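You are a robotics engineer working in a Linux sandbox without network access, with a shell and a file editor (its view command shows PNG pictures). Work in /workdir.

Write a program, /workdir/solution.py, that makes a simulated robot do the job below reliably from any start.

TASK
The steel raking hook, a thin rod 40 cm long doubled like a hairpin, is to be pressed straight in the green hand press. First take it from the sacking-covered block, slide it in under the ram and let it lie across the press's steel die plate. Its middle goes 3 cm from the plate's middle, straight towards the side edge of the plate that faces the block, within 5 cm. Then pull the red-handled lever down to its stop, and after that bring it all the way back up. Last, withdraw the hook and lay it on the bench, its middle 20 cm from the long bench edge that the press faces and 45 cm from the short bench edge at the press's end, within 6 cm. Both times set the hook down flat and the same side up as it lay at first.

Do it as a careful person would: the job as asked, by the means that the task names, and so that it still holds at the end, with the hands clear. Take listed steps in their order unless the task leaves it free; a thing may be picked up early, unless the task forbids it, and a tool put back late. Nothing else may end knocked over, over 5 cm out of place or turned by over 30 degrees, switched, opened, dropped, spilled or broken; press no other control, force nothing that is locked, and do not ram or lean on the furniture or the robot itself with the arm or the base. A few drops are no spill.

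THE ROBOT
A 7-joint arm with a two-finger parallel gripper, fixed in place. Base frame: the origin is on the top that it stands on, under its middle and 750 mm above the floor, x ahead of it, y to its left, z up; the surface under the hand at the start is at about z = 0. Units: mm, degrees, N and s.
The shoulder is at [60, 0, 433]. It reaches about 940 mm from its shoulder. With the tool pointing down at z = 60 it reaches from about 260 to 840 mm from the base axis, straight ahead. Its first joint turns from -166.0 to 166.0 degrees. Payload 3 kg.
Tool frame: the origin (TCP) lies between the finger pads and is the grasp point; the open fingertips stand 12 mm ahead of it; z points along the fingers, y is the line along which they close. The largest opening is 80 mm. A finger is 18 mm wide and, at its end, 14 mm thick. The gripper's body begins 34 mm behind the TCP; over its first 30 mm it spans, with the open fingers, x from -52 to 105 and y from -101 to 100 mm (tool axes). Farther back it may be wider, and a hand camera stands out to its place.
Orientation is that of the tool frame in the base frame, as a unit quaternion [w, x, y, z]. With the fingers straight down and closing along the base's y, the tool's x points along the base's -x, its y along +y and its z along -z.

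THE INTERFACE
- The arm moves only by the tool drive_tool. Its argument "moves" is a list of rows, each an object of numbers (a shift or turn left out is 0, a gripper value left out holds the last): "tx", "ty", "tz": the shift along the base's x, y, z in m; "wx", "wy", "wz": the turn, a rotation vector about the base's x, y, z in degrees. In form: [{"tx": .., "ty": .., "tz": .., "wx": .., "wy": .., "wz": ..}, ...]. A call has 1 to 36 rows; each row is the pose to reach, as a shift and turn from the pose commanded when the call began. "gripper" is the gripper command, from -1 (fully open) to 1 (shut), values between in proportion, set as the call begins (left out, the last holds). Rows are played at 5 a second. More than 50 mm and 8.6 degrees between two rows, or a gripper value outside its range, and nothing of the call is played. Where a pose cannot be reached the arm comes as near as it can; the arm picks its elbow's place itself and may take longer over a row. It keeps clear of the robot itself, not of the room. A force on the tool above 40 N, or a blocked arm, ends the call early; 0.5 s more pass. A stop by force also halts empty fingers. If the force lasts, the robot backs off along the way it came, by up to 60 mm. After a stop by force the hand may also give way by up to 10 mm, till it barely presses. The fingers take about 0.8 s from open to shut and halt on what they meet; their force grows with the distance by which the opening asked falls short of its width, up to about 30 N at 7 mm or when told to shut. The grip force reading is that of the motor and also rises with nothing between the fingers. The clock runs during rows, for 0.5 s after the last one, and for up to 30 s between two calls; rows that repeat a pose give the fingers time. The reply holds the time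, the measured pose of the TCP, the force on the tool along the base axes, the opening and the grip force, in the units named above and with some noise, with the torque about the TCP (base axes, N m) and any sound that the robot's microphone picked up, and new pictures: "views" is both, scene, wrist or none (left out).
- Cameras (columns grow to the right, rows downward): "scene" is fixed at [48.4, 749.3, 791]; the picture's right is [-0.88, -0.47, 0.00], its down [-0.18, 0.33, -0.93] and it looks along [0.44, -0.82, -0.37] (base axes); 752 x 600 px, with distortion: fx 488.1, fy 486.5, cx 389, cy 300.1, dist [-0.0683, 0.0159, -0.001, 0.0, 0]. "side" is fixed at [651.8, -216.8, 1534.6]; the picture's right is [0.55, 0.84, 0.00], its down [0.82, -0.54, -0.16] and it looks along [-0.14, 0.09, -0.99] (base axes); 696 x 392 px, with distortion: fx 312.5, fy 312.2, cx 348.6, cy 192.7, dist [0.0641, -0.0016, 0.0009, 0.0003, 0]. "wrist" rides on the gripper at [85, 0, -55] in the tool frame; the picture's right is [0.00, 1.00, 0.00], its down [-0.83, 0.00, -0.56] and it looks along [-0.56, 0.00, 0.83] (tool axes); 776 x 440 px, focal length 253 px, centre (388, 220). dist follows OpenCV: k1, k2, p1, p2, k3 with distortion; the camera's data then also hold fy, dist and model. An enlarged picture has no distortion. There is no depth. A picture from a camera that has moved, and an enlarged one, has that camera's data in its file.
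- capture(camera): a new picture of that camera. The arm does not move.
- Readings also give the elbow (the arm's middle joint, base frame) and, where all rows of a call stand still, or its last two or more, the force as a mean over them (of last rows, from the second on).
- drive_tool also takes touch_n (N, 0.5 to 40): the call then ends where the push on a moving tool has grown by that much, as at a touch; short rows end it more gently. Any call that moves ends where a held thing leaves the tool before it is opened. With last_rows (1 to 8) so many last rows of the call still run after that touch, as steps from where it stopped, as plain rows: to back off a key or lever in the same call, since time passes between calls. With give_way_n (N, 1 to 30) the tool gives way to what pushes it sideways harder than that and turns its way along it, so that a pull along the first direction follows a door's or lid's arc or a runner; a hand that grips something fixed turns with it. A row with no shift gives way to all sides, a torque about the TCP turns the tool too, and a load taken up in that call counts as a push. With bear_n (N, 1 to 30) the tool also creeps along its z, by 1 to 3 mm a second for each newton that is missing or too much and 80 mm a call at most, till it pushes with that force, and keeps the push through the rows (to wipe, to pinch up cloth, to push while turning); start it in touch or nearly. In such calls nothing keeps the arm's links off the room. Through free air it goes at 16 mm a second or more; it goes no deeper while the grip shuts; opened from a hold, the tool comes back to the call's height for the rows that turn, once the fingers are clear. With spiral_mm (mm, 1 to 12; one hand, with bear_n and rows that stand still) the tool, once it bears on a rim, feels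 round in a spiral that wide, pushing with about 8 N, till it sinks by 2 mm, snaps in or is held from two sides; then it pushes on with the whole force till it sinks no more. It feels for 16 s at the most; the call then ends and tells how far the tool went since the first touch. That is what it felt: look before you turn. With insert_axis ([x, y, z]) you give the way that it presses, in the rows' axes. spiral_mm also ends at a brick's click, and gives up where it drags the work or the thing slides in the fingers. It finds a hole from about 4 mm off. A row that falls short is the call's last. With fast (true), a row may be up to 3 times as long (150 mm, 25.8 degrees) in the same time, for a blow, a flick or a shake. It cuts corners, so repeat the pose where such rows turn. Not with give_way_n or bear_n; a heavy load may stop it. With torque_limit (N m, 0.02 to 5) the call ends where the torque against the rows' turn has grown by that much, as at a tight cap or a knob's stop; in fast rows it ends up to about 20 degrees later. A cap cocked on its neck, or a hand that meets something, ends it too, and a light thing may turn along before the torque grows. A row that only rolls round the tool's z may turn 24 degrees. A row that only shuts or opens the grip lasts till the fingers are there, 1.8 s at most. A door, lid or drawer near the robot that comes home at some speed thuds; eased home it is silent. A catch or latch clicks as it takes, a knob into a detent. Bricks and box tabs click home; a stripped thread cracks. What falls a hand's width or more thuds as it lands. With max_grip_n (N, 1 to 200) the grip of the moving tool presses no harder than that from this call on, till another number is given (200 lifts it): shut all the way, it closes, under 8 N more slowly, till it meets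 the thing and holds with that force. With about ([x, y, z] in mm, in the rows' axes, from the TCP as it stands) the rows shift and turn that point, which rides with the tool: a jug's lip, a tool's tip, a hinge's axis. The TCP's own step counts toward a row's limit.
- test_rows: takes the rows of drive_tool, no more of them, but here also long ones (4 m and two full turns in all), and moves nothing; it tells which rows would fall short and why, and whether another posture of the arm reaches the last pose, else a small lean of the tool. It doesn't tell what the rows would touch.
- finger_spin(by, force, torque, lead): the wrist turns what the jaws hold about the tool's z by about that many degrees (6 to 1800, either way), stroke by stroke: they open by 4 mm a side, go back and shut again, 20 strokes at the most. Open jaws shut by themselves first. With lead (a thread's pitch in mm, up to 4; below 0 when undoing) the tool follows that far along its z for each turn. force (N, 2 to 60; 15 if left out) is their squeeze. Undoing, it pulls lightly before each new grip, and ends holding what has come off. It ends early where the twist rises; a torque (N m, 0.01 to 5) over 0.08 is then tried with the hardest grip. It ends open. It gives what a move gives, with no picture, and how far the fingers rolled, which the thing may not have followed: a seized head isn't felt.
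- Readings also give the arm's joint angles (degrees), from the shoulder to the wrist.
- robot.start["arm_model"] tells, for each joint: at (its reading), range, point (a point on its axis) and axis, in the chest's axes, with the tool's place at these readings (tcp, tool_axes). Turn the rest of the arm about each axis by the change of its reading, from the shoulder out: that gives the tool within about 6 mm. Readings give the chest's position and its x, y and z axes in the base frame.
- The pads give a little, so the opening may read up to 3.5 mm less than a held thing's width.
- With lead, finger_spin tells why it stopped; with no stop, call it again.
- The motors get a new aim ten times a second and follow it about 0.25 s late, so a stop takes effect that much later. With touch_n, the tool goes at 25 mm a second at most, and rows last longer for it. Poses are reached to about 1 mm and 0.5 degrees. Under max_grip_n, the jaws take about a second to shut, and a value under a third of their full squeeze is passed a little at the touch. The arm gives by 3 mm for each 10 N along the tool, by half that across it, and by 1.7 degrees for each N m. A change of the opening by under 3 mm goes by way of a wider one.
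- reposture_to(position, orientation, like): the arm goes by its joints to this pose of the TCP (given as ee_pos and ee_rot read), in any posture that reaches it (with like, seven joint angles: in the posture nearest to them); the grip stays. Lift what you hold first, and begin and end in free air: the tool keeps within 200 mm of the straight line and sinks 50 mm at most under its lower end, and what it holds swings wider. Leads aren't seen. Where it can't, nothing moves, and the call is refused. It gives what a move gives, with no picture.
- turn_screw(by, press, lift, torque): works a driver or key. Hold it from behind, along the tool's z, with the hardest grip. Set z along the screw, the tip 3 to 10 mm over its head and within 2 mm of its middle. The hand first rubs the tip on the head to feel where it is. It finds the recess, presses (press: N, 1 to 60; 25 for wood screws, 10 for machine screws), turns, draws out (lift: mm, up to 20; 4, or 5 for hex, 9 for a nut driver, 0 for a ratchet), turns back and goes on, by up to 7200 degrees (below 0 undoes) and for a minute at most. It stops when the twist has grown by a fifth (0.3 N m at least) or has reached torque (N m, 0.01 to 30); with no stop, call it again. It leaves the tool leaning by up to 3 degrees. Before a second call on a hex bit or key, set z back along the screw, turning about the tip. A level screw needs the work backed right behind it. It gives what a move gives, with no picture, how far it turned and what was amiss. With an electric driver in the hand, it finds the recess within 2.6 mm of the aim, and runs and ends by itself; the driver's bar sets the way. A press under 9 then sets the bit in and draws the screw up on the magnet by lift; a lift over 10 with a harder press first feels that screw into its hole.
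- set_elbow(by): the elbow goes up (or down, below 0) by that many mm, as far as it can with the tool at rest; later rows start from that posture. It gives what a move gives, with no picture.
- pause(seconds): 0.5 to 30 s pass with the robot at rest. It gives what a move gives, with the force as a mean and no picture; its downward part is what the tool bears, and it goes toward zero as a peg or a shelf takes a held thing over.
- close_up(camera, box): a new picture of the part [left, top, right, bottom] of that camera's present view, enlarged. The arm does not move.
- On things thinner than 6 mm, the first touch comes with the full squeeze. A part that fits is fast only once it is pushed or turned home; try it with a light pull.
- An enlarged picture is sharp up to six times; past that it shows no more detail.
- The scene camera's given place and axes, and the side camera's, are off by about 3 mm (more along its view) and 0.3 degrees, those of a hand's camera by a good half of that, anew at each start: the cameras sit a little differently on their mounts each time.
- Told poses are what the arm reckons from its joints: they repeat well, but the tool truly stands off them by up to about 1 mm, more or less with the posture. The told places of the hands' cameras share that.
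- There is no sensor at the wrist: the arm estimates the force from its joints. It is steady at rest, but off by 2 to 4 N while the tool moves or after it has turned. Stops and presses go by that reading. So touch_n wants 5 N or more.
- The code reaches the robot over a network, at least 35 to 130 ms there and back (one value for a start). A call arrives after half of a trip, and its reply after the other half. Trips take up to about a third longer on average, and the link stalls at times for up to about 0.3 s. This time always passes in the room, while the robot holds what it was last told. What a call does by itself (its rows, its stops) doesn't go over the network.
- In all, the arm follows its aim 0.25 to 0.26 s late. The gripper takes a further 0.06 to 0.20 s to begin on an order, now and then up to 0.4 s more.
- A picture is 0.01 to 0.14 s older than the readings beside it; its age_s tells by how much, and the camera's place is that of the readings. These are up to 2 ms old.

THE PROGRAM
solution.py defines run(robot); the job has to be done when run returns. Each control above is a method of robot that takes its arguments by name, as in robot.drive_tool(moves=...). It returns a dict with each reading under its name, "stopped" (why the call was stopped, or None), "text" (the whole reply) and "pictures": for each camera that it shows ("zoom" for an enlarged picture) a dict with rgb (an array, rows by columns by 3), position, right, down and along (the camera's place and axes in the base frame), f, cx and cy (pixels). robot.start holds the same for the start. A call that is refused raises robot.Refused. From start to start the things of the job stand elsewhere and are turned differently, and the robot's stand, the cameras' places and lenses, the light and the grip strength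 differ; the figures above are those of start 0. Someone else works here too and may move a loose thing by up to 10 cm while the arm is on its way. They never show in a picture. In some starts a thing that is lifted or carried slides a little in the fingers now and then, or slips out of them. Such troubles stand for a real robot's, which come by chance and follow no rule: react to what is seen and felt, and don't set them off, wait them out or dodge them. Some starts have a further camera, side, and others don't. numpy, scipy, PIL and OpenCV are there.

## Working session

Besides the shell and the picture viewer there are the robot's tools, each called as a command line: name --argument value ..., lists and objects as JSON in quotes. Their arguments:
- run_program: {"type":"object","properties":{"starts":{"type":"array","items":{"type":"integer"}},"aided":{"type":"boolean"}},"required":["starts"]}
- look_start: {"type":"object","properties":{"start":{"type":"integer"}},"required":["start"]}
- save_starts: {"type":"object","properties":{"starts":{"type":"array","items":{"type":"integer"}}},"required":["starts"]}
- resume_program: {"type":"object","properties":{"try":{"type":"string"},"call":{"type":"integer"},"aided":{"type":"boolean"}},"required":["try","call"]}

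Start 0 reads:
t: 0.0
ee_pos: [299.9, 151.4, 828.0]
ee_rot: [-0.001, 0.0, 1.0, 0.0]
force: [0.0, 0.0, 0.0]
torque: [0.0, 0.0, 0.0]
finger_gap: 80.0
grip_force: 0.1
joint angles: [5.6, -29.4, 13.1, 83.5, 7.8, 125.1, 21.6]
elbow: [-25.9, 10.1, 748.0]
chest position: [0.1, 0.2, 433.0]
chest axes: [[1.0, 0.0004, 0.0], [-0.0004, 1.0, 0.0], [0.0, 0.0, 1.0]]
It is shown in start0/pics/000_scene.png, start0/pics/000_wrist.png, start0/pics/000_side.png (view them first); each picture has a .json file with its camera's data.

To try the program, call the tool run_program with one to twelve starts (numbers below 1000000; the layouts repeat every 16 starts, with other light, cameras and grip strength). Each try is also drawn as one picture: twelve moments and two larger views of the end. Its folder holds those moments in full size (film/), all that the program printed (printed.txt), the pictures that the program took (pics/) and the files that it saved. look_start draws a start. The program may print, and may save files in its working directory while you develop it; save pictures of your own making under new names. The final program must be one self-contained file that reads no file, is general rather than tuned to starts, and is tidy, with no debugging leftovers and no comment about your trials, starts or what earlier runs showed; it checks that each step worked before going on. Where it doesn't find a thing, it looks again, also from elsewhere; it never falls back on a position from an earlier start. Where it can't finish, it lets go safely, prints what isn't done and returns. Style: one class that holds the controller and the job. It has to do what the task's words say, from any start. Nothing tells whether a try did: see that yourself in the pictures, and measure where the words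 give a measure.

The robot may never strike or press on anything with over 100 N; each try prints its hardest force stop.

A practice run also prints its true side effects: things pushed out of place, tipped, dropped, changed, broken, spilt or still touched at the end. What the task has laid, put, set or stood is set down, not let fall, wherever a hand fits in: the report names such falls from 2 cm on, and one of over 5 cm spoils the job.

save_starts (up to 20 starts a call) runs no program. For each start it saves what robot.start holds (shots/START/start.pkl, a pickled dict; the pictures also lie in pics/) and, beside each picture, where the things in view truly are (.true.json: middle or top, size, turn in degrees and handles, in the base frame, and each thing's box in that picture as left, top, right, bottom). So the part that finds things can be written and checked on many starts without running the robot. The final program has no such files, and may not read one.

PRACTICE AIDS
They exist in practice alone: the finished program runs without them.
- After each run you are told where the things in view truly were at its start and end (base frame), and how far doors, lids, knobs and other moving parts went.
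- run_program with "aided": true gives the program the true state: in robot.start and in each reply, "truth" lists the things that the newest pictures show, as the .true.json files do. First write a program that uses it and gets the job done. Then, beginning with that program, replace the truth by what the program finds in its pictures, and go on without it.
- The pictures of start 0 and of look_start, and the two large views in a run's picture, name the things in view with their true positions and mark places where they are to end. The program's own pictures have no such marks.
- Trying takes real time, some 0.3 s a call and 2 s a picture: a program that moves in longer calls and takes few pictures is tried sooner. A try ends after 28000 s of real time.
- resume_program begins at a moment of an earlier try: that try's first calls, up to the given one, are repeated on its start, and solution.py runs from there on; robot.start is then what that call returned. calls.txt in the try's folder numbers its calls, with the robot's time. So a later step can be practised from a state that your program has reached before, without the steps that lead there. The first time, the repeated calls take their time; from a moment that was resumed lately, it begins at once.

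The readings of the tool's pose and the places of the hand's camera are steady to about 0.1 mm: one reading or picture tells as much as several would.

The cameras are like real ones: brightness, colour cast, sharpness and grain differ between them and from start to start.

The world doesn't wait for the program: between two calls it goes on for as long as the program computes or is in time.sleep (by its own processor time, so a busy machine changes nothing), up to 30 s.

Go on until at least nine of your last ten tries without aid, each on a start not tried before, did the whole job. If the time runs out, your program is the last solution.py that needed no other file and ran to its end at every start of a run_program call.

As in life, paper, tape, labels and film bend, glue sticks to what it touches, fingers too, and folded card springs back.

```bash
cd /workdir; ls -laR . | head -50; for f in start0/pics/*.json; do echo $f; cat $f; echo; done; nproc; free -g; python3 -c "import cv2, numpy, scipy; print(cv2.__version__, numpy.__version__, scipy.__version__)"; pip list 2>/dev/null
```

```text
.:
total 16
drwxr-xr-x  4 agent agent 4096 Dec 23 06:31 .
drwxr-xr-x 22 root  root  4096 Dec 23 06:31 ..
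drwxr-xr-x  2 agent agent 4096 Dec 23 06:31 pics
drwxr-xr-x  3 agent agent 4096 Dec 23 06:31 start0

./pics:
total 8
drwxr-xr-x 2 agent agent 4096 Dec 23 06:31 .
drwxr-xr-x 4 agent agent 4096 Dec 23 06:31 ..

./start0:
total 12
drwxr-xr-x 3 agent agent 4096 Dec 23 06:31 .
drwxr-xr-x 4 agent agent 4096 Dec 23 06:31 ..
drwxr-xr-x 2 agent agent 4096 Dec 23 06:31 pics

./start0/pics:
total 1276
drwxr-xr-x 2 agent agent   4096 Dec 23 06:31 .
drwxr-xr-x 3 agent agent   4096 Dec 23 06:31 ..
-rw-r--r-- 1 agent agent    270 Jan  1  1970 000_scene.json
-rw-r--r-- 1 agent agent 485585 Jan  1  1970 000_scene.png
-rw-r--r-- 1 agent agent    270 Jan  1  1970 000_side.json
-rw-r--r-- 1 agent agent 375150 Jan  1  1970 000_side.png
-rw-r--r-- 1 agent agent    193 Jan  1  1970 000_wrist.json
-rw-r--r-- 1 agent agent 419445 Jan  1  1970 000_wrist.png
start0/pics/000_scene.json
{"position": [48.4, 749.3, 791.0], "right": [-0.8823, -0.4706, 0.0], "down": [-0.1762, 0.3304, -0.9273], "along": [0.4364, -0.8182, -0.3744], "f": 488.1, "cx": 389.0, "cy": 300.1, "fy": 486.5, "dist": [-0.0683, 0.0159, -0.001, 0.0, 0], "model": "radial", "age_s": 0.129}
start0/pics/000_side.json
{"position": [651.8, -216.8, 1534.6], "right": [0.5485, 0.8362, 0.0], "down": [0.8248, -0.541, -0.1642], "along": [-0.1373, 0.09, -0.9864], "f": 312.5, "cx": 348.6, "cy": 192.7, "fy": 312.2, "dist": [0.0641, -0.0016, 0.0009, 0.0003, 0], "model": "radial", "age_s": 0.08}
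start0/pics/000_wrist.json
{"position": [215.3, 151.4, 882.9], "right": [-0.0003, 1.0, 0.0007], "down": [0.8278, -0.0002, 0.5611], "along": [0.5611, 0.0007, -0.8278], "f": 253.0, "cx": 388.0, "cy": 220.0, "age_s": 0.027}
2
               total        used        free      shared  buff/cache   available
Mem:               3           0           3           0           0           3
Swap:              0           0           0
4.12.0 2.3.5 1.16.1
```

View /workdir/start0/pics/000_scene.png

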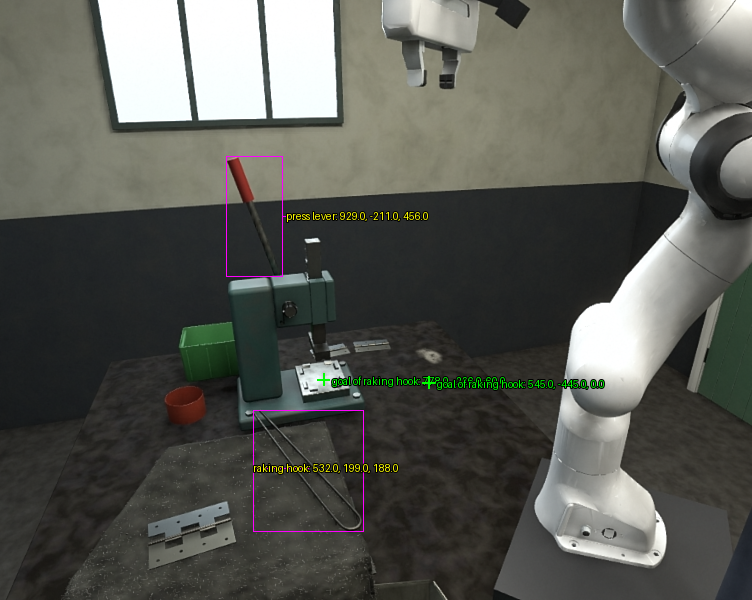

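View /workdir/start0/pics/000_wrist.png

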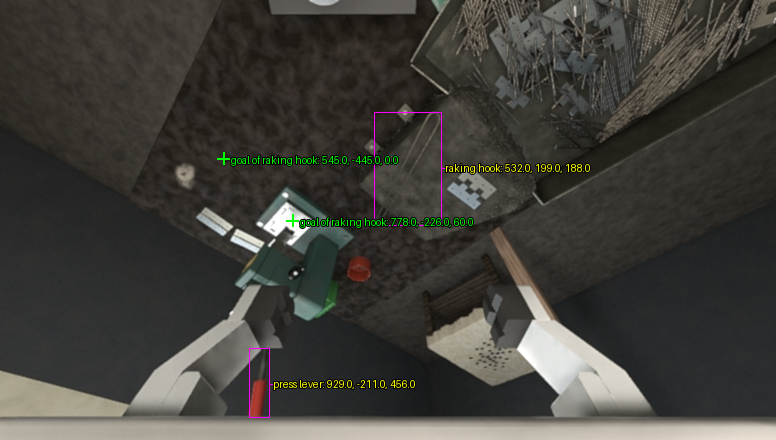

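View /workdir/start0/pics/000_side.png

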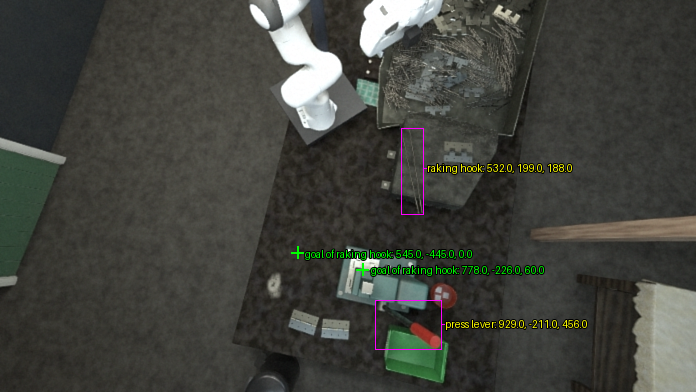

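save_starts --starts '[0,1,2,3,4,5,6,7,8,9,10,11,12,13,14,15]'

```text
shots/0: start.pkl, pics/000_scene.true.json, pics/000_wrist.true.json, pics/000_side.true.json
shots/1: start.pkl, pics/000_scene.true.json, pics/000_wrist.true.json, pics/000_side.true.json
shots/2: start.pkl, pics/000_scene.true.json, pics/000_wrist.true.json, pics/000_side.true.json
shots/3: start.pkl, pics/000_scene.true.json, pics/000_wrist.true.json, pics/000_side.true.json
shots/4: start.pkl, pics/000_scene.true.json, pics/000_wrist.true.json, pics/000_side.true.json
shots/5: start.pkl, pics/000_scene.true.json, pics/000_wrist.true.json, pics/000_side.true.json
shots/6: start.pkl, pics/000_scene.true.json, pics/000_wrist.true.json, pics/000_side.true.json
shots/7: start.pkl, pics/000_scene.true.json, pics/000_wrist.true.json, pics/000_side.true.json
shots/8: start.pkl, pics/000_scene.true.json, pics/000_wrist.true.json, pics/000_side.true.json
shots/9: start.pkl, pics/000_scene.true.json, pics/000_wrist.true.json, pics/000_side.true.json
shots/10: start.pkl, pics/000_scene.true.json, pics/000_wrist.true.json, pics/000_side.true.json
shots/11: start.pkl, pics/000_scene.true.json, pics/000_wrist.true.json, pics/000_side.true.json
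shots/12: start.pkl, pics/000_scene.true.json, pics/000_wrist.true.json, pics/000_side.true.json
shots/13: start.pkl, pics/000_scene.true.json, pics/000_wrist.true.json, pics/000_side.true.json
shots/14: start.pkl, pics/000_scene.true.json, pics/000_wrist.true.json, pics/000_side.true.json
shots/15: start.pkl, pics/000_scene.true.json, pics/000_wrist.true.json, pics/000_side.true.json
```

```bash
cd /workdir; ls shots/0 shots/0/pics; cat shots/0/pics/*.true.json; python3 -c "
import pickle
d=pickle.load(open('shots/0/start.pkl','rb'))
for k,v in d.items():
    if k=='pictures':
        for c,p in v.items():
            print(c,{a:(b if a!='rgb' else b.shape) for a,b in p.items()})
    else: print(k,repr(v))
"
```

```text
shots/0:
pics
start.pkl

shots/0/pics:
000_scene.json
000_scene.png
000_scene.true.json
000_side.json
000_side.png
000_side.true.json
000_wrist.json
000_wrist.png
000_wrist.true.json
{"time_s": 0.0, "things": [{"name": "raking hook", "centre": [532.0, 199.0, 188.0], "size": [397.0, 43.0, 7.0], "yaw": -24.0, "tilt": 0, "foot_top_z": [184.0, 191.0], "box": [253, 410, 363, 531]}, {"name": "press die", "top": [799.0, -247.0, 62.0], "size": [140.0, 124.0], "yaw": -45.0}, {"name": "press lever", "centre": [929.0, -211.0, 456.0], "handles": [[962.0, -180.0, 624.0]], "moves": "turns", "axis": [0.71, -0.71, 0.0], "pivot": [898.0, -236.0, 310.0], "now": -0.0, "shut_open": [0.0, 85.0], "box": [226, 156, 282, 276]}, {"name": "bench's press end", "top": [516.0, -474.0, 0.0], "size": [600.0, 220.0], "yaw": -45.0}]}{"time_s": 0.0, "things": [{"name": "raking hook", "centre": [532.0, 199.0, 188.0], "size": [397.0, 43.0, 7.0], "yaw": -24.0, "tilt": 0, "foot_top_z": [184.0, 191.0], "box": [401, 128, 423, 214]}, {"name": "press die", "top": [799.0, -247.0, 62.0], "size":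 [140.0, 124.0], "yaw": -45.0}, {"name": "press lever", "centre": [929.0, -211.0, 456.0], "handles": [[962.0, -180.0, 624.0]], "moves": "turns", "axis": [0.71, -0.71, 0.0], "pivot": [898.0, -236.0, 310.0], "now": -0.0, "shut_open": [0.0, 85.0], "box": [375, 300, 441, 349]}, {"name": "bench's press end", "top": [516.0, -474.0, 0.0], "size": [600.0, 220.0], "yaw": -45.0}]}{"time_s": 0.0, "things": [{"name": "raking hook", "centre": [532.0, 199.0, 188.0], "size": [397.0, 43.0, 7.0], "yaw": -24.0, "tilt": 0, "foot_top_z": [184.0, 191.0], "box": [374, 112, 441, 225]}, {"name": "press die", "top": [799.0, -247.0, 62.0], "size": [140.0, 124.0], "yaw": -45.0}, {"name": "press lever", "centre": [929.0, -211.0, 456.0], "handles": [[962.0, -180.0, 624.0]], "moves": "turns", "axis": [0.71, -0.71, 0.0], "pivot": [898.0, -236.0, 310.0], "now": -0.0, "shut_open": [0.0, 85.0], "box": [249, 348, 269, 417]}, {"name": "bench's press end", "top": [516.0, -474.0, 0.0], "size": [600.0, 220.0], "yaw": -45.0}]}stopped None
text 't: 0.0\nee_pos: [299.9, 151.4, 828.0]\nee_rot: [-0.001, 0.0, 1.0, 0.0]\nforce: [0.0, 0.0, 0.0]\ntorque: [0.0, 0.0, 0.0]\nfinger_gap: 80.0\ngrip_force: 0.1\njoint angles: [5.6, -29.4, 13.1, 83.5, 7.8, 125.1, 21.6]\nelbow: [-25.9, 10.1, 748.0]\nchest position: [0.1, 0.2, 433.0]\nchest axes: [[1.0, 0.0004, 0.0], [-0.0004, 1.0, 0.0], [0.0, 0.0, 1.0]]'
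t 0.0
ee_pos [299.9, 151.4, 828.0]
ee_rot [-0.001, 0.0, 1.0, 0.0]
force [0.0, 0.0, 0.0]
torque [0.0, 0.0, 0.0]
finger_gap 80.0
grip_force 0.1
joint angles [5.6, -29.4, 13.1, 83.5, 7.8, 125.1, 21.6]
elbow [-25.9, 10.1, 748.0]
chest position [0.1, 0.2, 433.0]
chest axes [[1.0, 0.0004, 0.0], [-0.0004, 1.0, 0.0], [0.0, 0.0, 1.0]]
scene {'position': array([ 48.4, 749.3, 791. ]), 'right': array([-0.8823, -0.4706,  0.    ]), 'down': array([-0.1762,  0.3304, -0.9273]), 'along': array([ 0.4364, -0.8182, -0.3744]), 'f': 488.1, 'cx': 389.0, 'cy': 300.1, 'fy': 486.5, 'dist': array([-0.0683,  0.0159, -0.001 ,  0.    ,  0.    ]), 'model': 'radial', 'age_s': 0.129, 'rgb': (600, 752, 3)}
wrist {'position': array([215.3, 151.4, 882.9]), 'right': array([-3.e-04,  1.e+00,  7.e-04]), 'down': array([ 8.278e-01, -2.000e-04,  5.611e-01]), 'along': array([ 5.611e-01,  7.000e-04, -8.278e-01]), 'f': 253.0, 'cx': 388.0, 'cy': 220.0, 'age_s': 0.027, 'rgb': (440, 776, 3)}
side {'position': array([ 651.8, -216.8, 1534.6]), 'right': array([0.5485, 0.8362, 0.    ]), 'down': array([ 0.8248, -0.541 , -0.1642]), 'along': array([-0.1373,  0.09  , -0.9864]), 'f': 312.5, 'cx': 348.6, 'cy': 192.7, 'fy': 312.2, 'dist': array([ 0.0641, -0.0016,  0.0009,  0.0003,  0.    ]), 'model': 'radial', 'age_s': 0.08, 'rgb': (392, 696, 3)}
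arm_model {'at': [5.63, -29.37, 13.07, 83.47, 7.81, 125.06, 21.61], 'range': [[-164.0, 164.0], [-99.0, 99.0], [-164.0, 164.0], [6.0, 174.0], [-164.0, 164.0], [-33.0, 179.0], [-209.0, 119.0]], 'point': [[60.0, 0.0, 0.0], [60.0, 0.0, 0.0], [-94.3, -15.2, 275.4], [-26.4, 10.2, 314.8], [218.4, 119.0, 602.1], [218.4, 119.0, 602.1], [300.1, 151.3, 495.0]], 'axis': [[0.0, 0.0, 1.0], [-0.0981, 0.9952, 0.0], [-0.4882, -0.0481, 0.8714], [-0.2918, 0.95, -0.111], [0.7617, 0.301, 0.5738], [-0.3677, 0.93, 0.0004], [-0.0009, 0.0, -1.0]], 'slides': [False, False, False, False, False, False, False], 'tcp': [300.0, 151.3, 395.0], 'tool_axes': [[-1.0, 0.0006, 0.0009], [0.0006, 1.0, 0.0], [-0.0009, 0.0, -1.0]]}
```

```bash
cd /workdir; python3 -c "
import pickle,json,numpy as np
for s in range(16):
    d=pickle.load(open(f'shots/{s}/start.pkl','rb'))
    T={}
    for c in d['pictures']:
        for t in json.load(open(f'shots/{s}/pics/000_{c}.true.json'))['things']:
            T[t['name']]=t
    print(s,d['ee_pos'],d['ee_rot'],d['chest position'],{c:(p['position'].tolist(),p['f'],p['rgb'].shape) for c,p in d['pictures'].items() if c!='wrist'})
    for n,t in T.items():
        print('   ',{k:v for k,v in t.items() if k not in('box','moves')})
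"
python3 -c "
from PIL import Image
for c,(w,h) in dict(scene=(500,400),side=(500,300),wrist=(500,284)).items():
    M=Image.new('RGB',(w*4,h*4))
    for s in range(16):
        im=Image.open(f'shots/{s}/pics/000_{c}.png').convert('RGB'); im.thumbnail((w,h))
        M.paste(im,((s%4)*w,(s//4)*h))
    M.save(f'/tmp/m_{c}.png')
"
```

```text
0 [299.9, 151.4, 828.0] [-0.001, 0.0, 1.0, 0.0] [0.1, 0.2, 433.0] {'scene': ([48.4, 749.3, 791.0], 488.1, (600, 752, 3)), 'side': ([651.8, -216.8, 1534.6], 312.5, (392, 696, 3))}
    {'name': 'raking hook', 'centre': [532.0, 199.0, 188.0], 'size': [397.0, 43.0, 7.0], 'yaw': -24.0, 'tilt': 0, 'foot_top_z': [184.0, 191.0]}
    {'name': 'press die', 'top': [799.0, -247.0, 62.0], 'size': [140.0, 124.0], 'yaw': -45.0}
    {'name': 'press lever', 'centre': [929.0, -211.0, 456.0], 'handles': [[962.0, -180.0, 624.0]], 'axis': [0.71, -0.71, 0.0], 'pivot': [898.0, -236.0, 310.0], 'now': -0.0, 'shut_open': [0.0, 85.0]}
    {'name': "bench's press end", 'top': [516.0, -474.0, 0.0], 'size': [600.0, 220.0], 'yaw': -45.0}
1 [279.5, -186.6, 855.2] [0.0, 0.0, 1.0, 0.0] [-0.0, -0.0, 433.0] {'scene': ([694.4, -1243.6, 728.7], 419.7, (600, 752, 3)), 'side': ([676.1, 68.6, 1502.9], 418.1, (392, 696, 3))}
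    {'name': 'raking hook', 'centre': [585.0, 250.0, 188.0], 'size': [397.0, 43.0, 7.0], 'yaw': -43.0, 'tilt': 0, 'foot_top_z': [184.0, 191.0]}
    {'name': 'press die', 'top': [799.0, -247.0, 62.0], 'size': [140.0, 124.0], 'yaw': -45.0}
    {'name': 'press lever', 'centre': [929.0, -211.0, 456.0], 'handles': [[962.0, -180.0, 624.0]], 'axis': [0.71, -0.71, 0.0], 'pivot': [898.0, -236.0, 310.0], 'now': -0.0, 'shut_open': [0.0, 85.0]}
    {'name': "bench's press end", 'top': [516.0, -474.0, 0.0], 'size': [600.0, 220.0], 'yaw': -45.0}
2 [335.8, 8.9, 828.6] [-0.001, -0.001, 1.0, 0.0] [0.2, -0.1, 433.0] {'scene': ([22.0, 791.5, 736.6], 477.8, (600, 752, 3)), 'side': ([711.4, -239.0, 1535.7], 372.0, (392, 696, 3))}
    {'name': 'raking hook', 'centre': [498.0, 234.0, 188.0], 'size': [397.0, 43.0, 7.0], 'yaw': -57.0, 'tilt': 0, 'foot_top_z': [184.0, 191.0]}
    {'name': 'press die', 'top': [799.0, -247.0, 62.0], 'size': [140.0, 124.0], 'yaw': -45.0}
    {'name': 'press lever', 'centre': [929.0, -211.0, 456.0], 'handles': [[962.0, -180.0, 624.0]], 'axis': [0.71, -0.71, 0.0], 'pivot': [898.0, -236.0, 310.0], 'now': -0.0, 'shut_open': [0.0, 85.0]}
    {'name': "bench's press end", 'top': [516.0, -474.0, 0.0], 'size': [600.0, 220.0], 'yaw': -45.0}
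3 [356.2, 132.2, 775.8] [0.0, -0.001, 1.0, 0.001] [-0.1, -0.1, 433.0] {'scene': ([-154.8, -996.0, 842.4], 481.5, (600, 752, 3)), 'side': ([845.6, -392.7, 1471.0], 317.9, (392, 696, 3))}
    {'name': 'raking hook', 'centre': [523.0, 198.0, 188.0], 'size': [397.0, 43.0, 7.0], 'yaw': -40.0, 'tilt': 0, 'foot_top_z': [184.0, 191.0]}
    {'name': 'press die', 'top': [799.0, -247.0, 62.0], 'size': [140.0, 124.0], 'yaw': -45.0}
    {'name': 'press lever', 'centre': [929.0, -211.0, 456.0], 'handles': [[962.0, -181.0, 624.0]], 'axis': [0.71, -0.71, 0.0], 'pivot': [898.0, -236.0, 310.0], 'now': -0.0, 'shut_open': [0.0, 85.0]}
    {'name': "bench's press end", 'top': [516.0, -474.0, 0.0], 'size': [600.0, 220.0], 'yaw': -45.0}
4 [300.4, -330.3, 782.0] [0.0, 0.0, 1.0, 0.0] [-0.3, 0.0, 433.2] {'scene': ([434.9, 914.0, 692.3], 510.4, (600, 752, 3)), 'side': ([680.0, -199.3, 1545.2], 331.0, (392, 696, 3))}
    {'name': 'raking hook', 'centre': [457.0, 208.0, 188.0], 'size': [397.0, 43.0, 7.0], 'yaw': -51.0, 'tilt': 0, 'foot_top_z': [184.0, 191.0]}
    {'name': 'press die', 'top': [799.0, -247.0, 62.0], 'size': [140.0, 124.0], 'yaw': -45.0}
    {'name': 'press lever', 'centre': [929.0, -211.0, 456.0], 'handles': [[962.0, -180.0, 624.0]], 'axis': [0.71, -0.71, 0.0], 'pivot': [898.0, -236.0, 310.0], 'now': -0.0, 'shut_open': [0.0, 85.0]}
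    {'name': "bench's press end", 'top': [516.0, -474.0, 0.0], 'size': [600.0, 220.0], 'yaw': -45.0}
5 [309.6, -132.2, 822.9] [-0.001, 0.001, 1.0, 0.001] [0.1, -0.2, 433.0] {'scene': ([941.7, -1160.8, 773.5], 402.3, (600, 752, 3)), 'side': ([710.0, 194.6, 1486.9], 514.1, (392, 696, 3))}
    {'name': 'raking hook', 'centre': [440.0, 235.0, 188.0], 'size': [397.0, 43.0, 7.0], 'yaw': -49.0, 'tilt': 0, 'foot_top_z': [184.0, 191.0]}
    {'name': 'press die', 'top': [799.0, -247.0, 62.0], 'size': [140.0, 124.0], 'yaw': -45.0}
    {'name': 'press lever', 'centre': [929.0, -211.0, 456.0], 'handles': [[962.0, -181.0, 624.0]], 'axis': [0.71, -0.71, 0.0], 'pivot': [898.0, -236.0, 310.0], 'now': -0.0, 'shut_open': [0.0, 85.0]}
    {'name': "bench's press end", 'top': [516.0, -474.0, 0.0], 'size': [600.0, 220.0], 'yaw': -45.0}
6 [328.2, -70.7, 830.5] [0.0, 0.0, 1.0, 0.0] [-0.0, 0.0, 432.9] {'scene': ([-109.7, -1392.4, 1019.9], 652.1, (600, 752, 3)), 'side': ([826.5, -515.8, 1449.0], 339.4, (392, 696, 3))}
    {'name': 'raking hook', 'centre': [503.0, 190.0, 188.0], 'size': [397.0, 43.0, 7.0], 'yaw': -42.0, 'tilt': 0, 'foot_top_z': [184.0, 191.0]}
    {'name': 'press die', 'top': [799.0, -247.0, 62.0], 'size': [140.0, 124.0], 'yaw': -45.0}
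    {'name': 'press lever', 'centre': [929.0, -211.0, 456.0], 'handles': [[962.0, -180.0, 624.0]], 'axis': [0.71, -0.71, 0.0], 'pivot': [898.0, -236.0, 310.0], 'now': -0.0, 'shut_open': [0.0, 85.0]}
    {'name': "bench's press end", 'top': [516.0, -474.0, 0.0], 'size': [600.0, 220.0], 'yaw': -45.0}
7 [383.8, 112.6, 780.6] [0.001, -0.001, 1.0, -0.001] [0.0, 0.0, 433.1] {'scene': ([-16.8, -1157.7, 664.6], 491.2, (600, 752, 3)), 'side': ([812.3, -298.6, 1496.4], 370.5, (392, 696, 3))}
    {'name': 'raking hook', 'centre': [503.0, 190.0, 188.0], 'size': [397.0, 43.0, 7.0], 'yaw': -42.0, 'tilt': 0, 'foot_top_z': [184.0, 191.0]}
    {'name': 'press die', 'top': [799.0, -247.0, 62.0], 'size': [140.0, 124.0], 'yaw': -45.0}
    {'name': 'press lever', 'centre': [929.0, -211.0, 456.0], 'handles': [[962.0, -180.0, 624.0]], 'axis': [0.71, -0.71, 0.0], 'pivot': [898.0, -236.0, 310.0], 'now': -0.0, 'shut_open': [0.0, 85.0]}
    {'name': "bench's press end", 'top': [516.0, -474.0, 0.0], 'size': [600.0, 220.0], 'yaw': -45.0}
8 [272.9, -309.0, 795.7] [0.0, -0.001, 1.0, 0.0] [-0.0, -0.1, 433.1] {'scene': ([702.4, 808.4, 865.4], 504.2, (600, 752, 3)), 'side': ([405.3, -471.7, 1506.7], 500.3, (392, 696, 3))}
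    {'name': 'raking hook', 'centre': [479.0, 167.0, 188.0], 'size': [397.0, 43.0, 7.0], 'yaw': -44.0, 'tilt': 13, 'foot_top_z': [179.0, 197.0]}
    {'name': 'press die', 'top': [799.0, -247.0, 62.0], 'size': [140.0, 124.0], 'yaw': -45.0}
    {'name': 'press lever', 'centre': [929.0, -211.0, 456.0], 'handles': [[962.0, -180.0, 624.0]], 'axis': [0.71, -0.71, 0.0], 'pivot': [898.0, -236.0, 310.0], 'now': -0.0, 'shut_open': [0.0, 85.0]}
    {'name': "bench's press end", 'top': [516.0, -474.0, 0.0], 'size': [600.0, 220.0], 'yaw': -45.0}
9 [296.4, -256.5, 749.2] [0.0, 0.0, 1.0, 0.0] [0.1, 0.0, 432.9] {'scene': ([56.9, 801.6, 620.6], 513.3, (600, 752, 3)), 'side': ([684.6, -571.0, 1461.3], 368.5, (392, 696, 3))}
    {'name': 'raking hook', 'centre': [580.0, 245.0, 188.0], 'size': [397.0, 43.0, 7.0], 'yaw': -42.0, 'tilt': 0, 'foot_top_z': [184.0, 191.0]}
    {'name': 'press die', 'top': [799.0, -247.0, 62.0], 'size': [140.0, 124.0], 'yaw': -45.0}
    {'name': 'press lever', 'centre': [929.0, -211.0, 456.0], 'handles': [[962.0, -180.0, 624.0]], 'axis': [0.71, -0.71, 0.0], 'pivot': [898.0, -236.0, 310.0], 'now': -0.0, 'shut_open': [0.0, 85.0]}
    {'name': "bench's press end", 'top': [516.0, -474.0, 0.0], 'size': [600.0, 220.0], 'yaw': -45.0}
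10 [329.3, -245.2, 795.5] [0.0, -0.001, 1.0, 0.0] [0.1, -0.0, 433.0] {'scene': ([465.0, -1257.7, 759.9], 452.5, (600, 752, 3)), 'side': ([546.4, -505.9, 1496.0], 505.9, (392, 696, 3))}
    {'name': 'raking hook', 'centre': [534.0, 201.0, 188.0], 'size': [397.0, 43.0, 7.0], 'yaw': -36.0, 'tilt': 0, 'foot_top_z': [184.0, 191.0]}
    {'name': 'press die', 'top': [799.0, -247.0, 62.0], 'size': [140.0, 124.0], 'yaw': -45.0}
    {'name': 'press lever', 'centre': [929.0, -211.0, 456.0], 'handles': [[962.0, -180.0, 624.0]], 'axis': [0.71, -0.71, 0.0], 'pivot': [898.0, -236.0, 310.0], 'now': -0.0, 'shut_open': [0.0, 85.0]}
    {'name': "bench's press end", 'top': [516.0, -474.0, 0.0], 'size': [600.0, 220.0], 'yaw': -45.0}
11 [189.9, -357.0, 811.1] [0.0, 0.0, 1.0, 0.0] [-0.0, -0.0, 433.1] {'scene': ([453.8, -1238.2, 833.8], 454.9, (600, 752, 3)), 'side': ([414.4, -381.4, 1526.0], 474.3, (392, 696, 3))}
    {'name': 'raking hook', 'centre': [503.0, 190.0, 188.0], 'size': [397.0, 43.0, 7.0], 'yaw': -42.0, 'tilt': 0, 'foot_top_z': [184.0, 191.0]}
    {'name': 'press die', 'top': [799.0, -247.0, 62.0], 'size': [140.0, 124.0], 'yaw': -45.0}
    {'name': 'press lever', 'centre': [929.0, -211.0, 456.0], 'handles': [[962.0, -181.0, 624.0]], 'axis': [0.71, -0.71, 0.0], 'pivot': [898.0, -236.0, 310.0], 'now': -0.0, 'shut_open': [0.0, 85.0]}
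    {'name': "bench's press end", 'top': [516.0, -474.0, 0.0], 'size': [600.0, 220.0], 'yaw': -45.0}
12 [322.2, -254.3, 787.6] [-0.001, 0.0, 1.0, 0.001] [-0.0, -0.0, 433.2] {'scene': ([812.6, -1569.9, 843.8], 583.8, (600, 752, 3)), 'side': ([680.8, 75.4, 1518.3], 513.2, (392, 696, 3))}
    {'name': 'raking hook', 'centre': [463.0, 229.0, 188.0], 'size': [397.0, 43.0, 7.0], 'yaw': -40.0, 'tilt': 0, 'foot_top_z': [184.0, 191.0]}
    {'name': 'press die', 'top': [799.0, -247.0, 62.0], 'size': [140.0, 124.0], 'yaw': -45.0}
    {'name': 'press lever', 'centre': [929.0, -211.0, 456.0], 'handles': [[962.0, -180.0, 624.0]], 'axis': [0.71, -0.71, 0.0], 'pivot': [898.0, -236.0, 310.0], 'now': -0.0, 'shut_open': [0.0, 85.0]}
    {'name': "bench's press end", 'top': [516.0, -474.0, 0.0], 'size': [600.0, 220.0], 'yaw': -45.0}
13 [294.5, -284.3, 778.2] [0.001, 0.0, 1.0, -0.001] [-0.0, 0.0, 432.9] {'scene': ([1177.1, 685.6, 660.6], 568.7, (600, 752, 3)), 'side': ([676.6, -509.3, 1492.7], 363.4, (392, 696, 3))}
    {'name': 'raking hook', 'centre': [524.0, 248.0, 188.0], 'size': [397.0, 43.0, 7.0], 'yaw': -43.0, 'tilt': 0, 'foot_top_z': [184.0, 191.0]}
    {'name': 'press die', 'top': [799.0, -247.0, 62.0], 'size': [140.0, 124.0], 'yaw': -45.0}
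    {'name': 'press lever', 'centre': [929.0, -211.0, 456.0], 'handles': [[962.0, -180.0, 624.0]], 'axis': [0.71, -0.71, 0.0], 'pivot': [898.0, -236.0, 310.0], 'now': -0.0, 'shut_open': [0.0, 85.0]}
    {'name': "bench's press end", 'top': [516.0, -474.0, 0.0], 'size': [600.0, 220.0], 'yaw': -45.0}
14 [322.2, 93.8, 846.5] [0.0, -0.001, 1.0, 0.0] [-0.0, 0.1, 432.9] {'scene': ([344.0, -1237.2, 806.7], 478.9, (600, 752, 3)), 'side': ([538.5, -552.4, 1486.8], 500.5, (392, 696, 3))}
    {'name': 'raking hook', 'centre': [503.0, 190.0, 188.0], 'size': [397.0, 43.0, 7.0], 'yaw': -42.0, 'tilt': 0, 'foot_top_z': [184.0, 191.0]}
    {'name': 'press die', 'top': [799.0, -247.0, 62.0], 'size': [140.0, 124.0], 'yaw': -45.0}
    {'name': 'press lever', 'centre': [929.0, -211.0, 456.0], 'handles': [[962.0, -180.0, 624.0]], 'axis': [0.71, -0.71, 0.0], 'pivot': [898.0, -236.0, 310.0], 'now': -0.0, 'shut_open': [0.0, 85.0]}
    {'name': "bench's press end", 'top': [516.0, -474.0, 0.0], 'size': [600.0, 220.0], 'yaw': -45.0}
15 [262.5, -210.8, 834.4] [0.0, 0.001, 1.0, 0.002] [-0.1, -0.2, 432.9] {'scene': ([206.9, 813.7, 866.2], 455.5, (600, 752, 3)), 'side': ([632.9, -399.2, 1525.3], 395.6, (392, 696, 3))}
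    {'name': 'raking hook', 'centre': [533.0, 245.0, 188.0], 'size': [397.0, 43.0, 7.0], 'yaw': -32.0, 'tilt': 0, 'foot_top_z': [184.0, 191.0]}
    {'name': 'press die', 'top': [799.0, -247.0, 62.0], 'size': [140.0, 124.0], 'yaw': -45.0}
    {'name': 'press lever', 'centre': [929.0, -211.0, 456.0], 'handles': [[962.0, -180.0, 624.0]], 'axis': [0.71, -0.71, 0.0], 'pivot': [898.0, -236.0, 310.0], 'now': -0.0, 'shut_open': [0.0, 85.0]}
    {'name': "bench's press end", 'top': [516.0, -474.0, 0.0], 'size': [600.0, 220.0], 'yaw': -45.0}
```

View /tmp/m_scene.png

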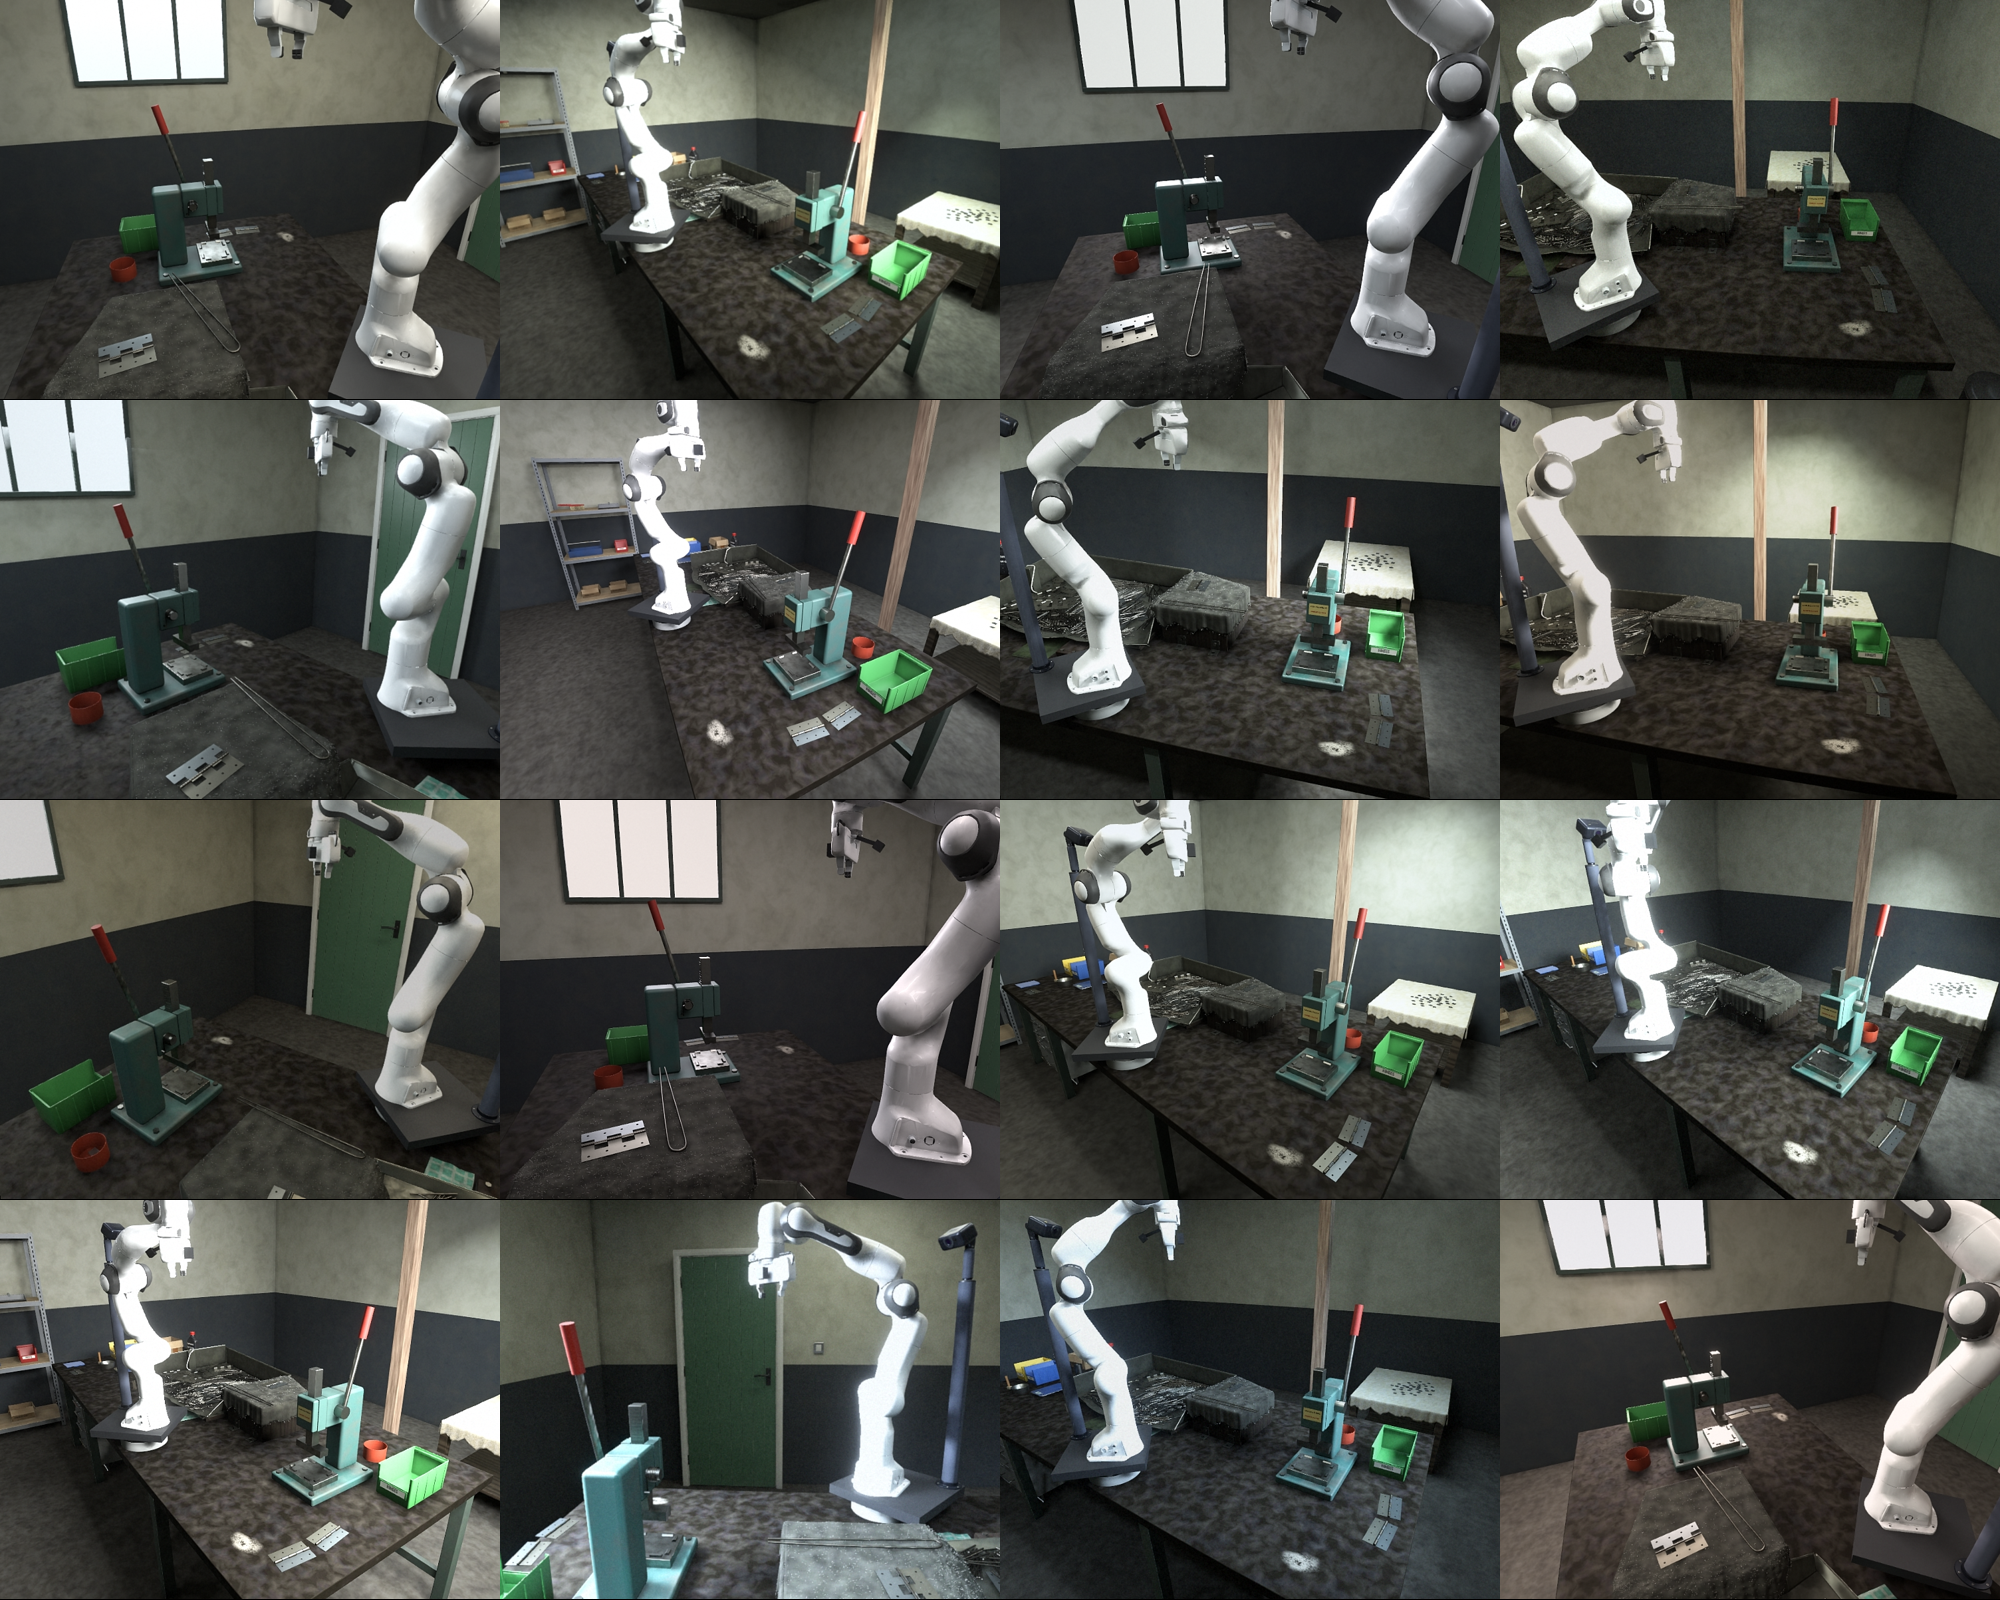

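View /tmp/m_wrist.png

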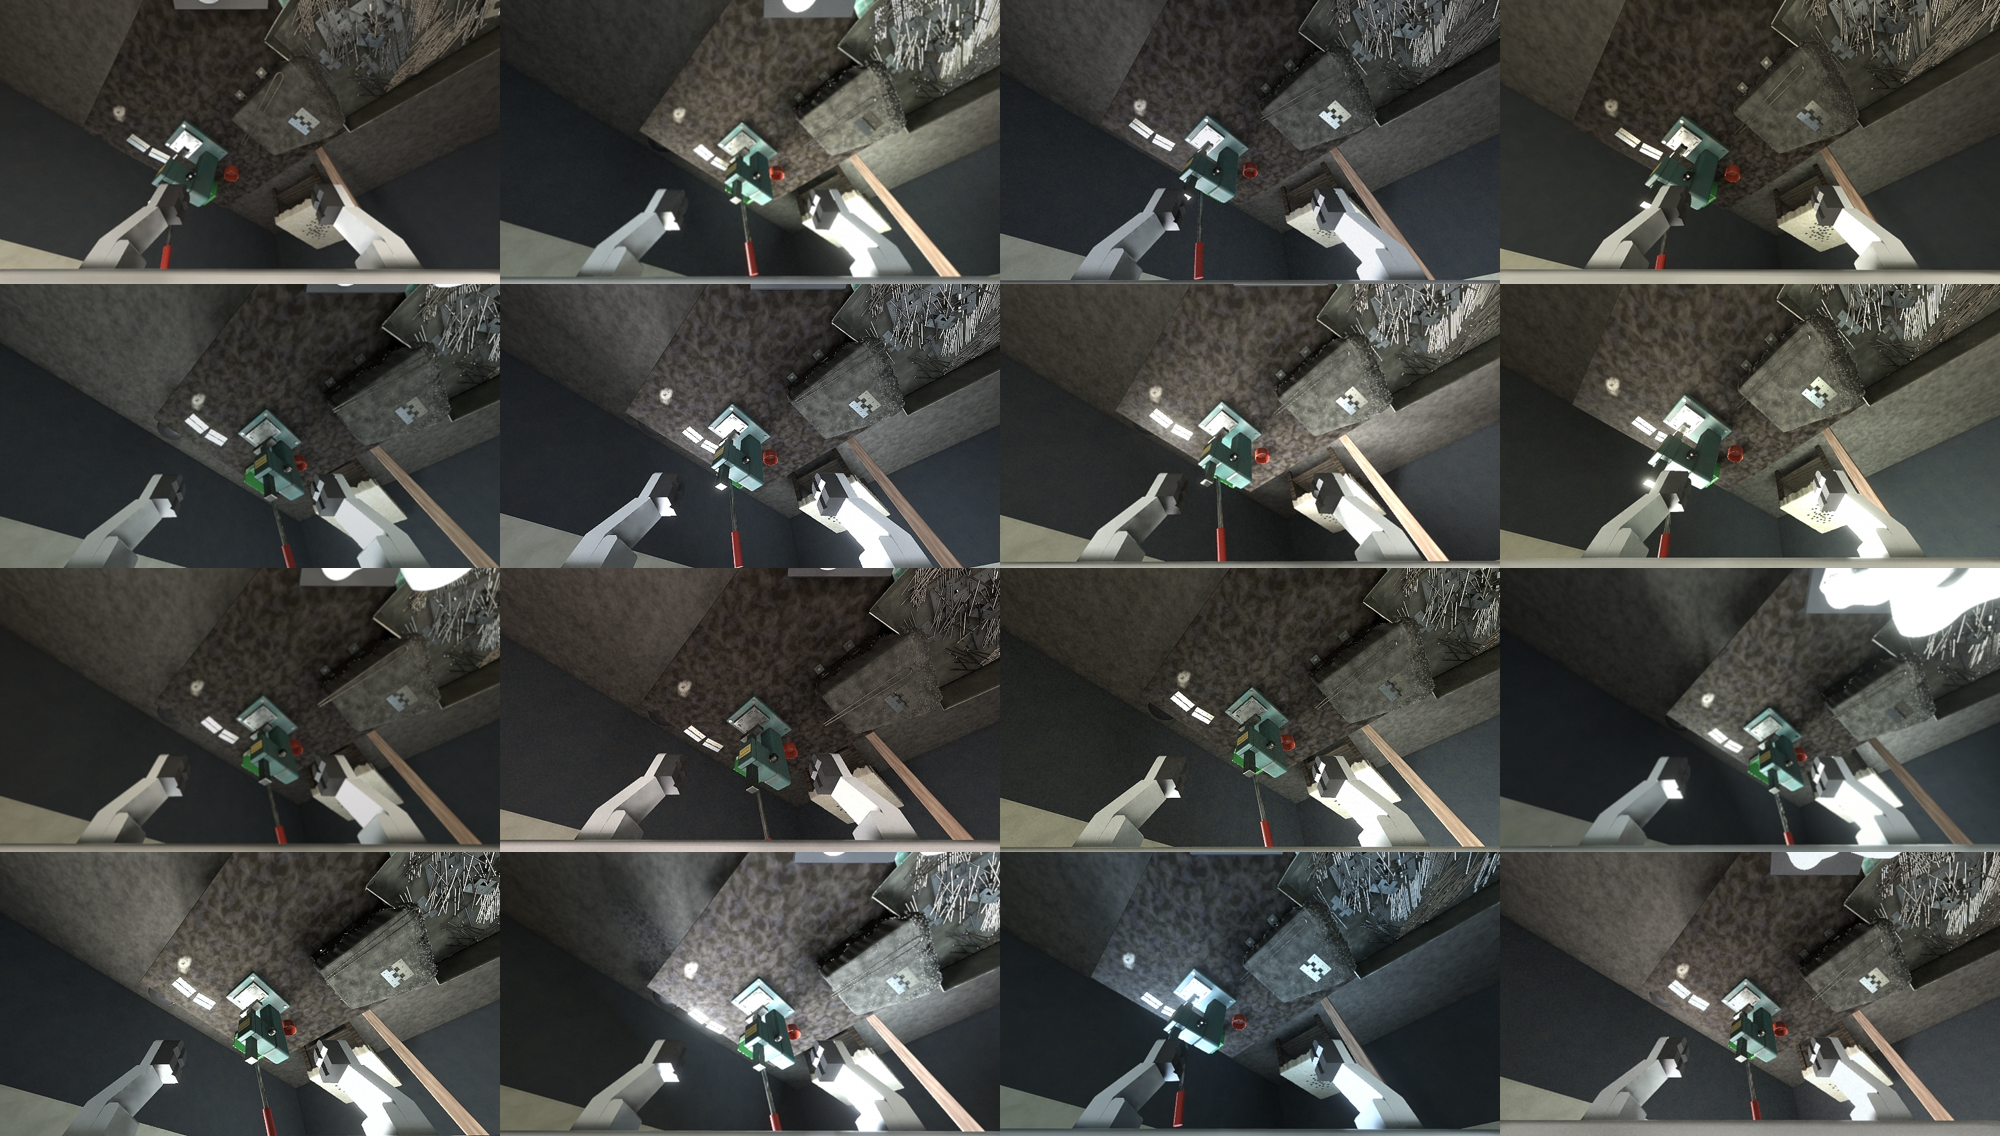

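```bash
mkdir -p /workdir/dev; cd /workdir; cat > dev/base.py <<'EOF'
import numpy as np, cv2, pickle, time
from scipy.spatial.transform import Rotation as Rot
def unit(v):
    v=np.asarray(v,float); return v/np.linalg.norm(v)
CAM_P=np.array([85.,0,-55]); 
CAM_R=np.array([[0,1,0],[-0.8283,0,-0.5603],[-0.5603,0,0.8283]]).T
def qR(q): return Rot.from_quat([q[1],q[2],q[3],q[0]]).as_matrix()
def Rq(R):
    q=Rot.from_matrix(R).as_quat(); return [float(q[3]),float(q[0]),float(q[1]),float(q[2])]
def look_pose(eye,target,down=None):
    a=unit(np.array(target,float)-eye)
    if down is None: down=[0,0,1.]
    d=np.array(down,float); d=unit(d-a*(d@a)); r=np.cross(d,a)
    R=np.c_[r,d,a]@CAM_R.T
    u,_,vt=np.linalg.svd(R); R=u@vt
    return np.array(eye,float)-R@CAM_P,R
class B:
    def __init__(s,robot):
        s.r=robot; s.last=robot.start
    def pose(s): return np.array(s.last['ee_pos'],float),qR(s.last['ee_rot'])
    def rows(s,path,step=40,ang=7):
        p0,R0=s.pose(); out=[]; pa,Ra=p0,R0
        for p,R in path:
            p=np.array(p,float)
            rv=Rot.from_matrix(R@Ra.T).as_rotvec()
            n=max(1,int(np.ceil(max(np.linalg.norm(p-pa)/step,np.degrees(np.linalg.norm(rv))/ang))))
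            for i in range(1,n+1):
                out.append((pa+(p-pa)*i/n,Rot.from_rotvec(rv*i/n).as_matrix()@Ra))
            pa,Ra=p,R
        return out
    def rel(s,poses):
        p0,R0=s.pose(); o=[]
        for p,R in poses:
            d=(p-p0)/1000; w=Rot.from_matrix(R@R0.T).as_rotvec(degrees=True)
            o.append(dict(tx=d[0],ty=d[1],tz=d[2],wx=w[0],wy=w[1],wz=w[2]))
        return [{k:float(v) for k,v in r.items()} for r in o]
    def go(s,path,step=40,ang=7,**kw):
        ps=s.rows(path,step,ang)
        for i in range(0,len(ps),34):
            s.last=s.r.drive_tool(moves=s.rel(ps[i:i+34]),**kw)
            if s.last['stopped']: break
        s.show(path[-1])
        return s.last
    def show(s,goal=None):
        L=s.last; e=''
        if goal is not None:
            p,R=s.pose(); e='err %.1f %.1f'%(np.linalg.norm(p-goal[0]),np.degrees(Rot.from_matrix(R@goal[1].T).magnitude()))
        print(L['t'],L['ee_pos'],e,'F',L['force'],'T',L['torque'],'gap',L['finger_gap'],L['grip_force'],'q',L['joint angles'],L['stopped'])
    def shot(s,name,zoom=None,cam='wrist'):
        r=s.r.capture(camera=cam) if zoom is None else s.r.close_up(camera=cam,box=zoom)
        p=list(r['pictures'].values())[0]
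        pickle.dump(dict(pic=p,truth=r.get('truth'),ee=(s.last['ee_pos'],s.last['ee_rot'])),open(name+'.pkl','wb'))
        return p
EOF
cat > dev/e1.py <<'EOF'
def run(robot):
    b=B(robot)
    D=np.array([799.,-247,62]); u=unit([1,-1,0]); k=unit([1,1,0]); z=np.array([0,0,1.])
    P=lambda a,c,h: D+a*u+c*k+h*z
    views=[('hook',np.array([400,200,520.]),np.array([532,199,188.]),[1,0,0]),
           ('side',P(-380,-40,300),P(0,30,80),None),
           ('sidelow',P(-300,-120,130),P(0,0,60),None),
           ('front',P(-120,-330,250),P(0,0,80),None),
           ('top',P(-150,-170,380),P(0,0,0),None)]
    for n,e,t,dn in views:
        p,R=look_pose(e,t,dn)
        b.go([(p,R)])
        b.shot(n)
        b.shot(n+'_z',[194,110,582,330])
        print(b.last['text'])
    b.shot('z3',[338,170,438,270])
EOF
cat dev/base.py dev/e1.py > solution.py
```

```text
(no output)
```

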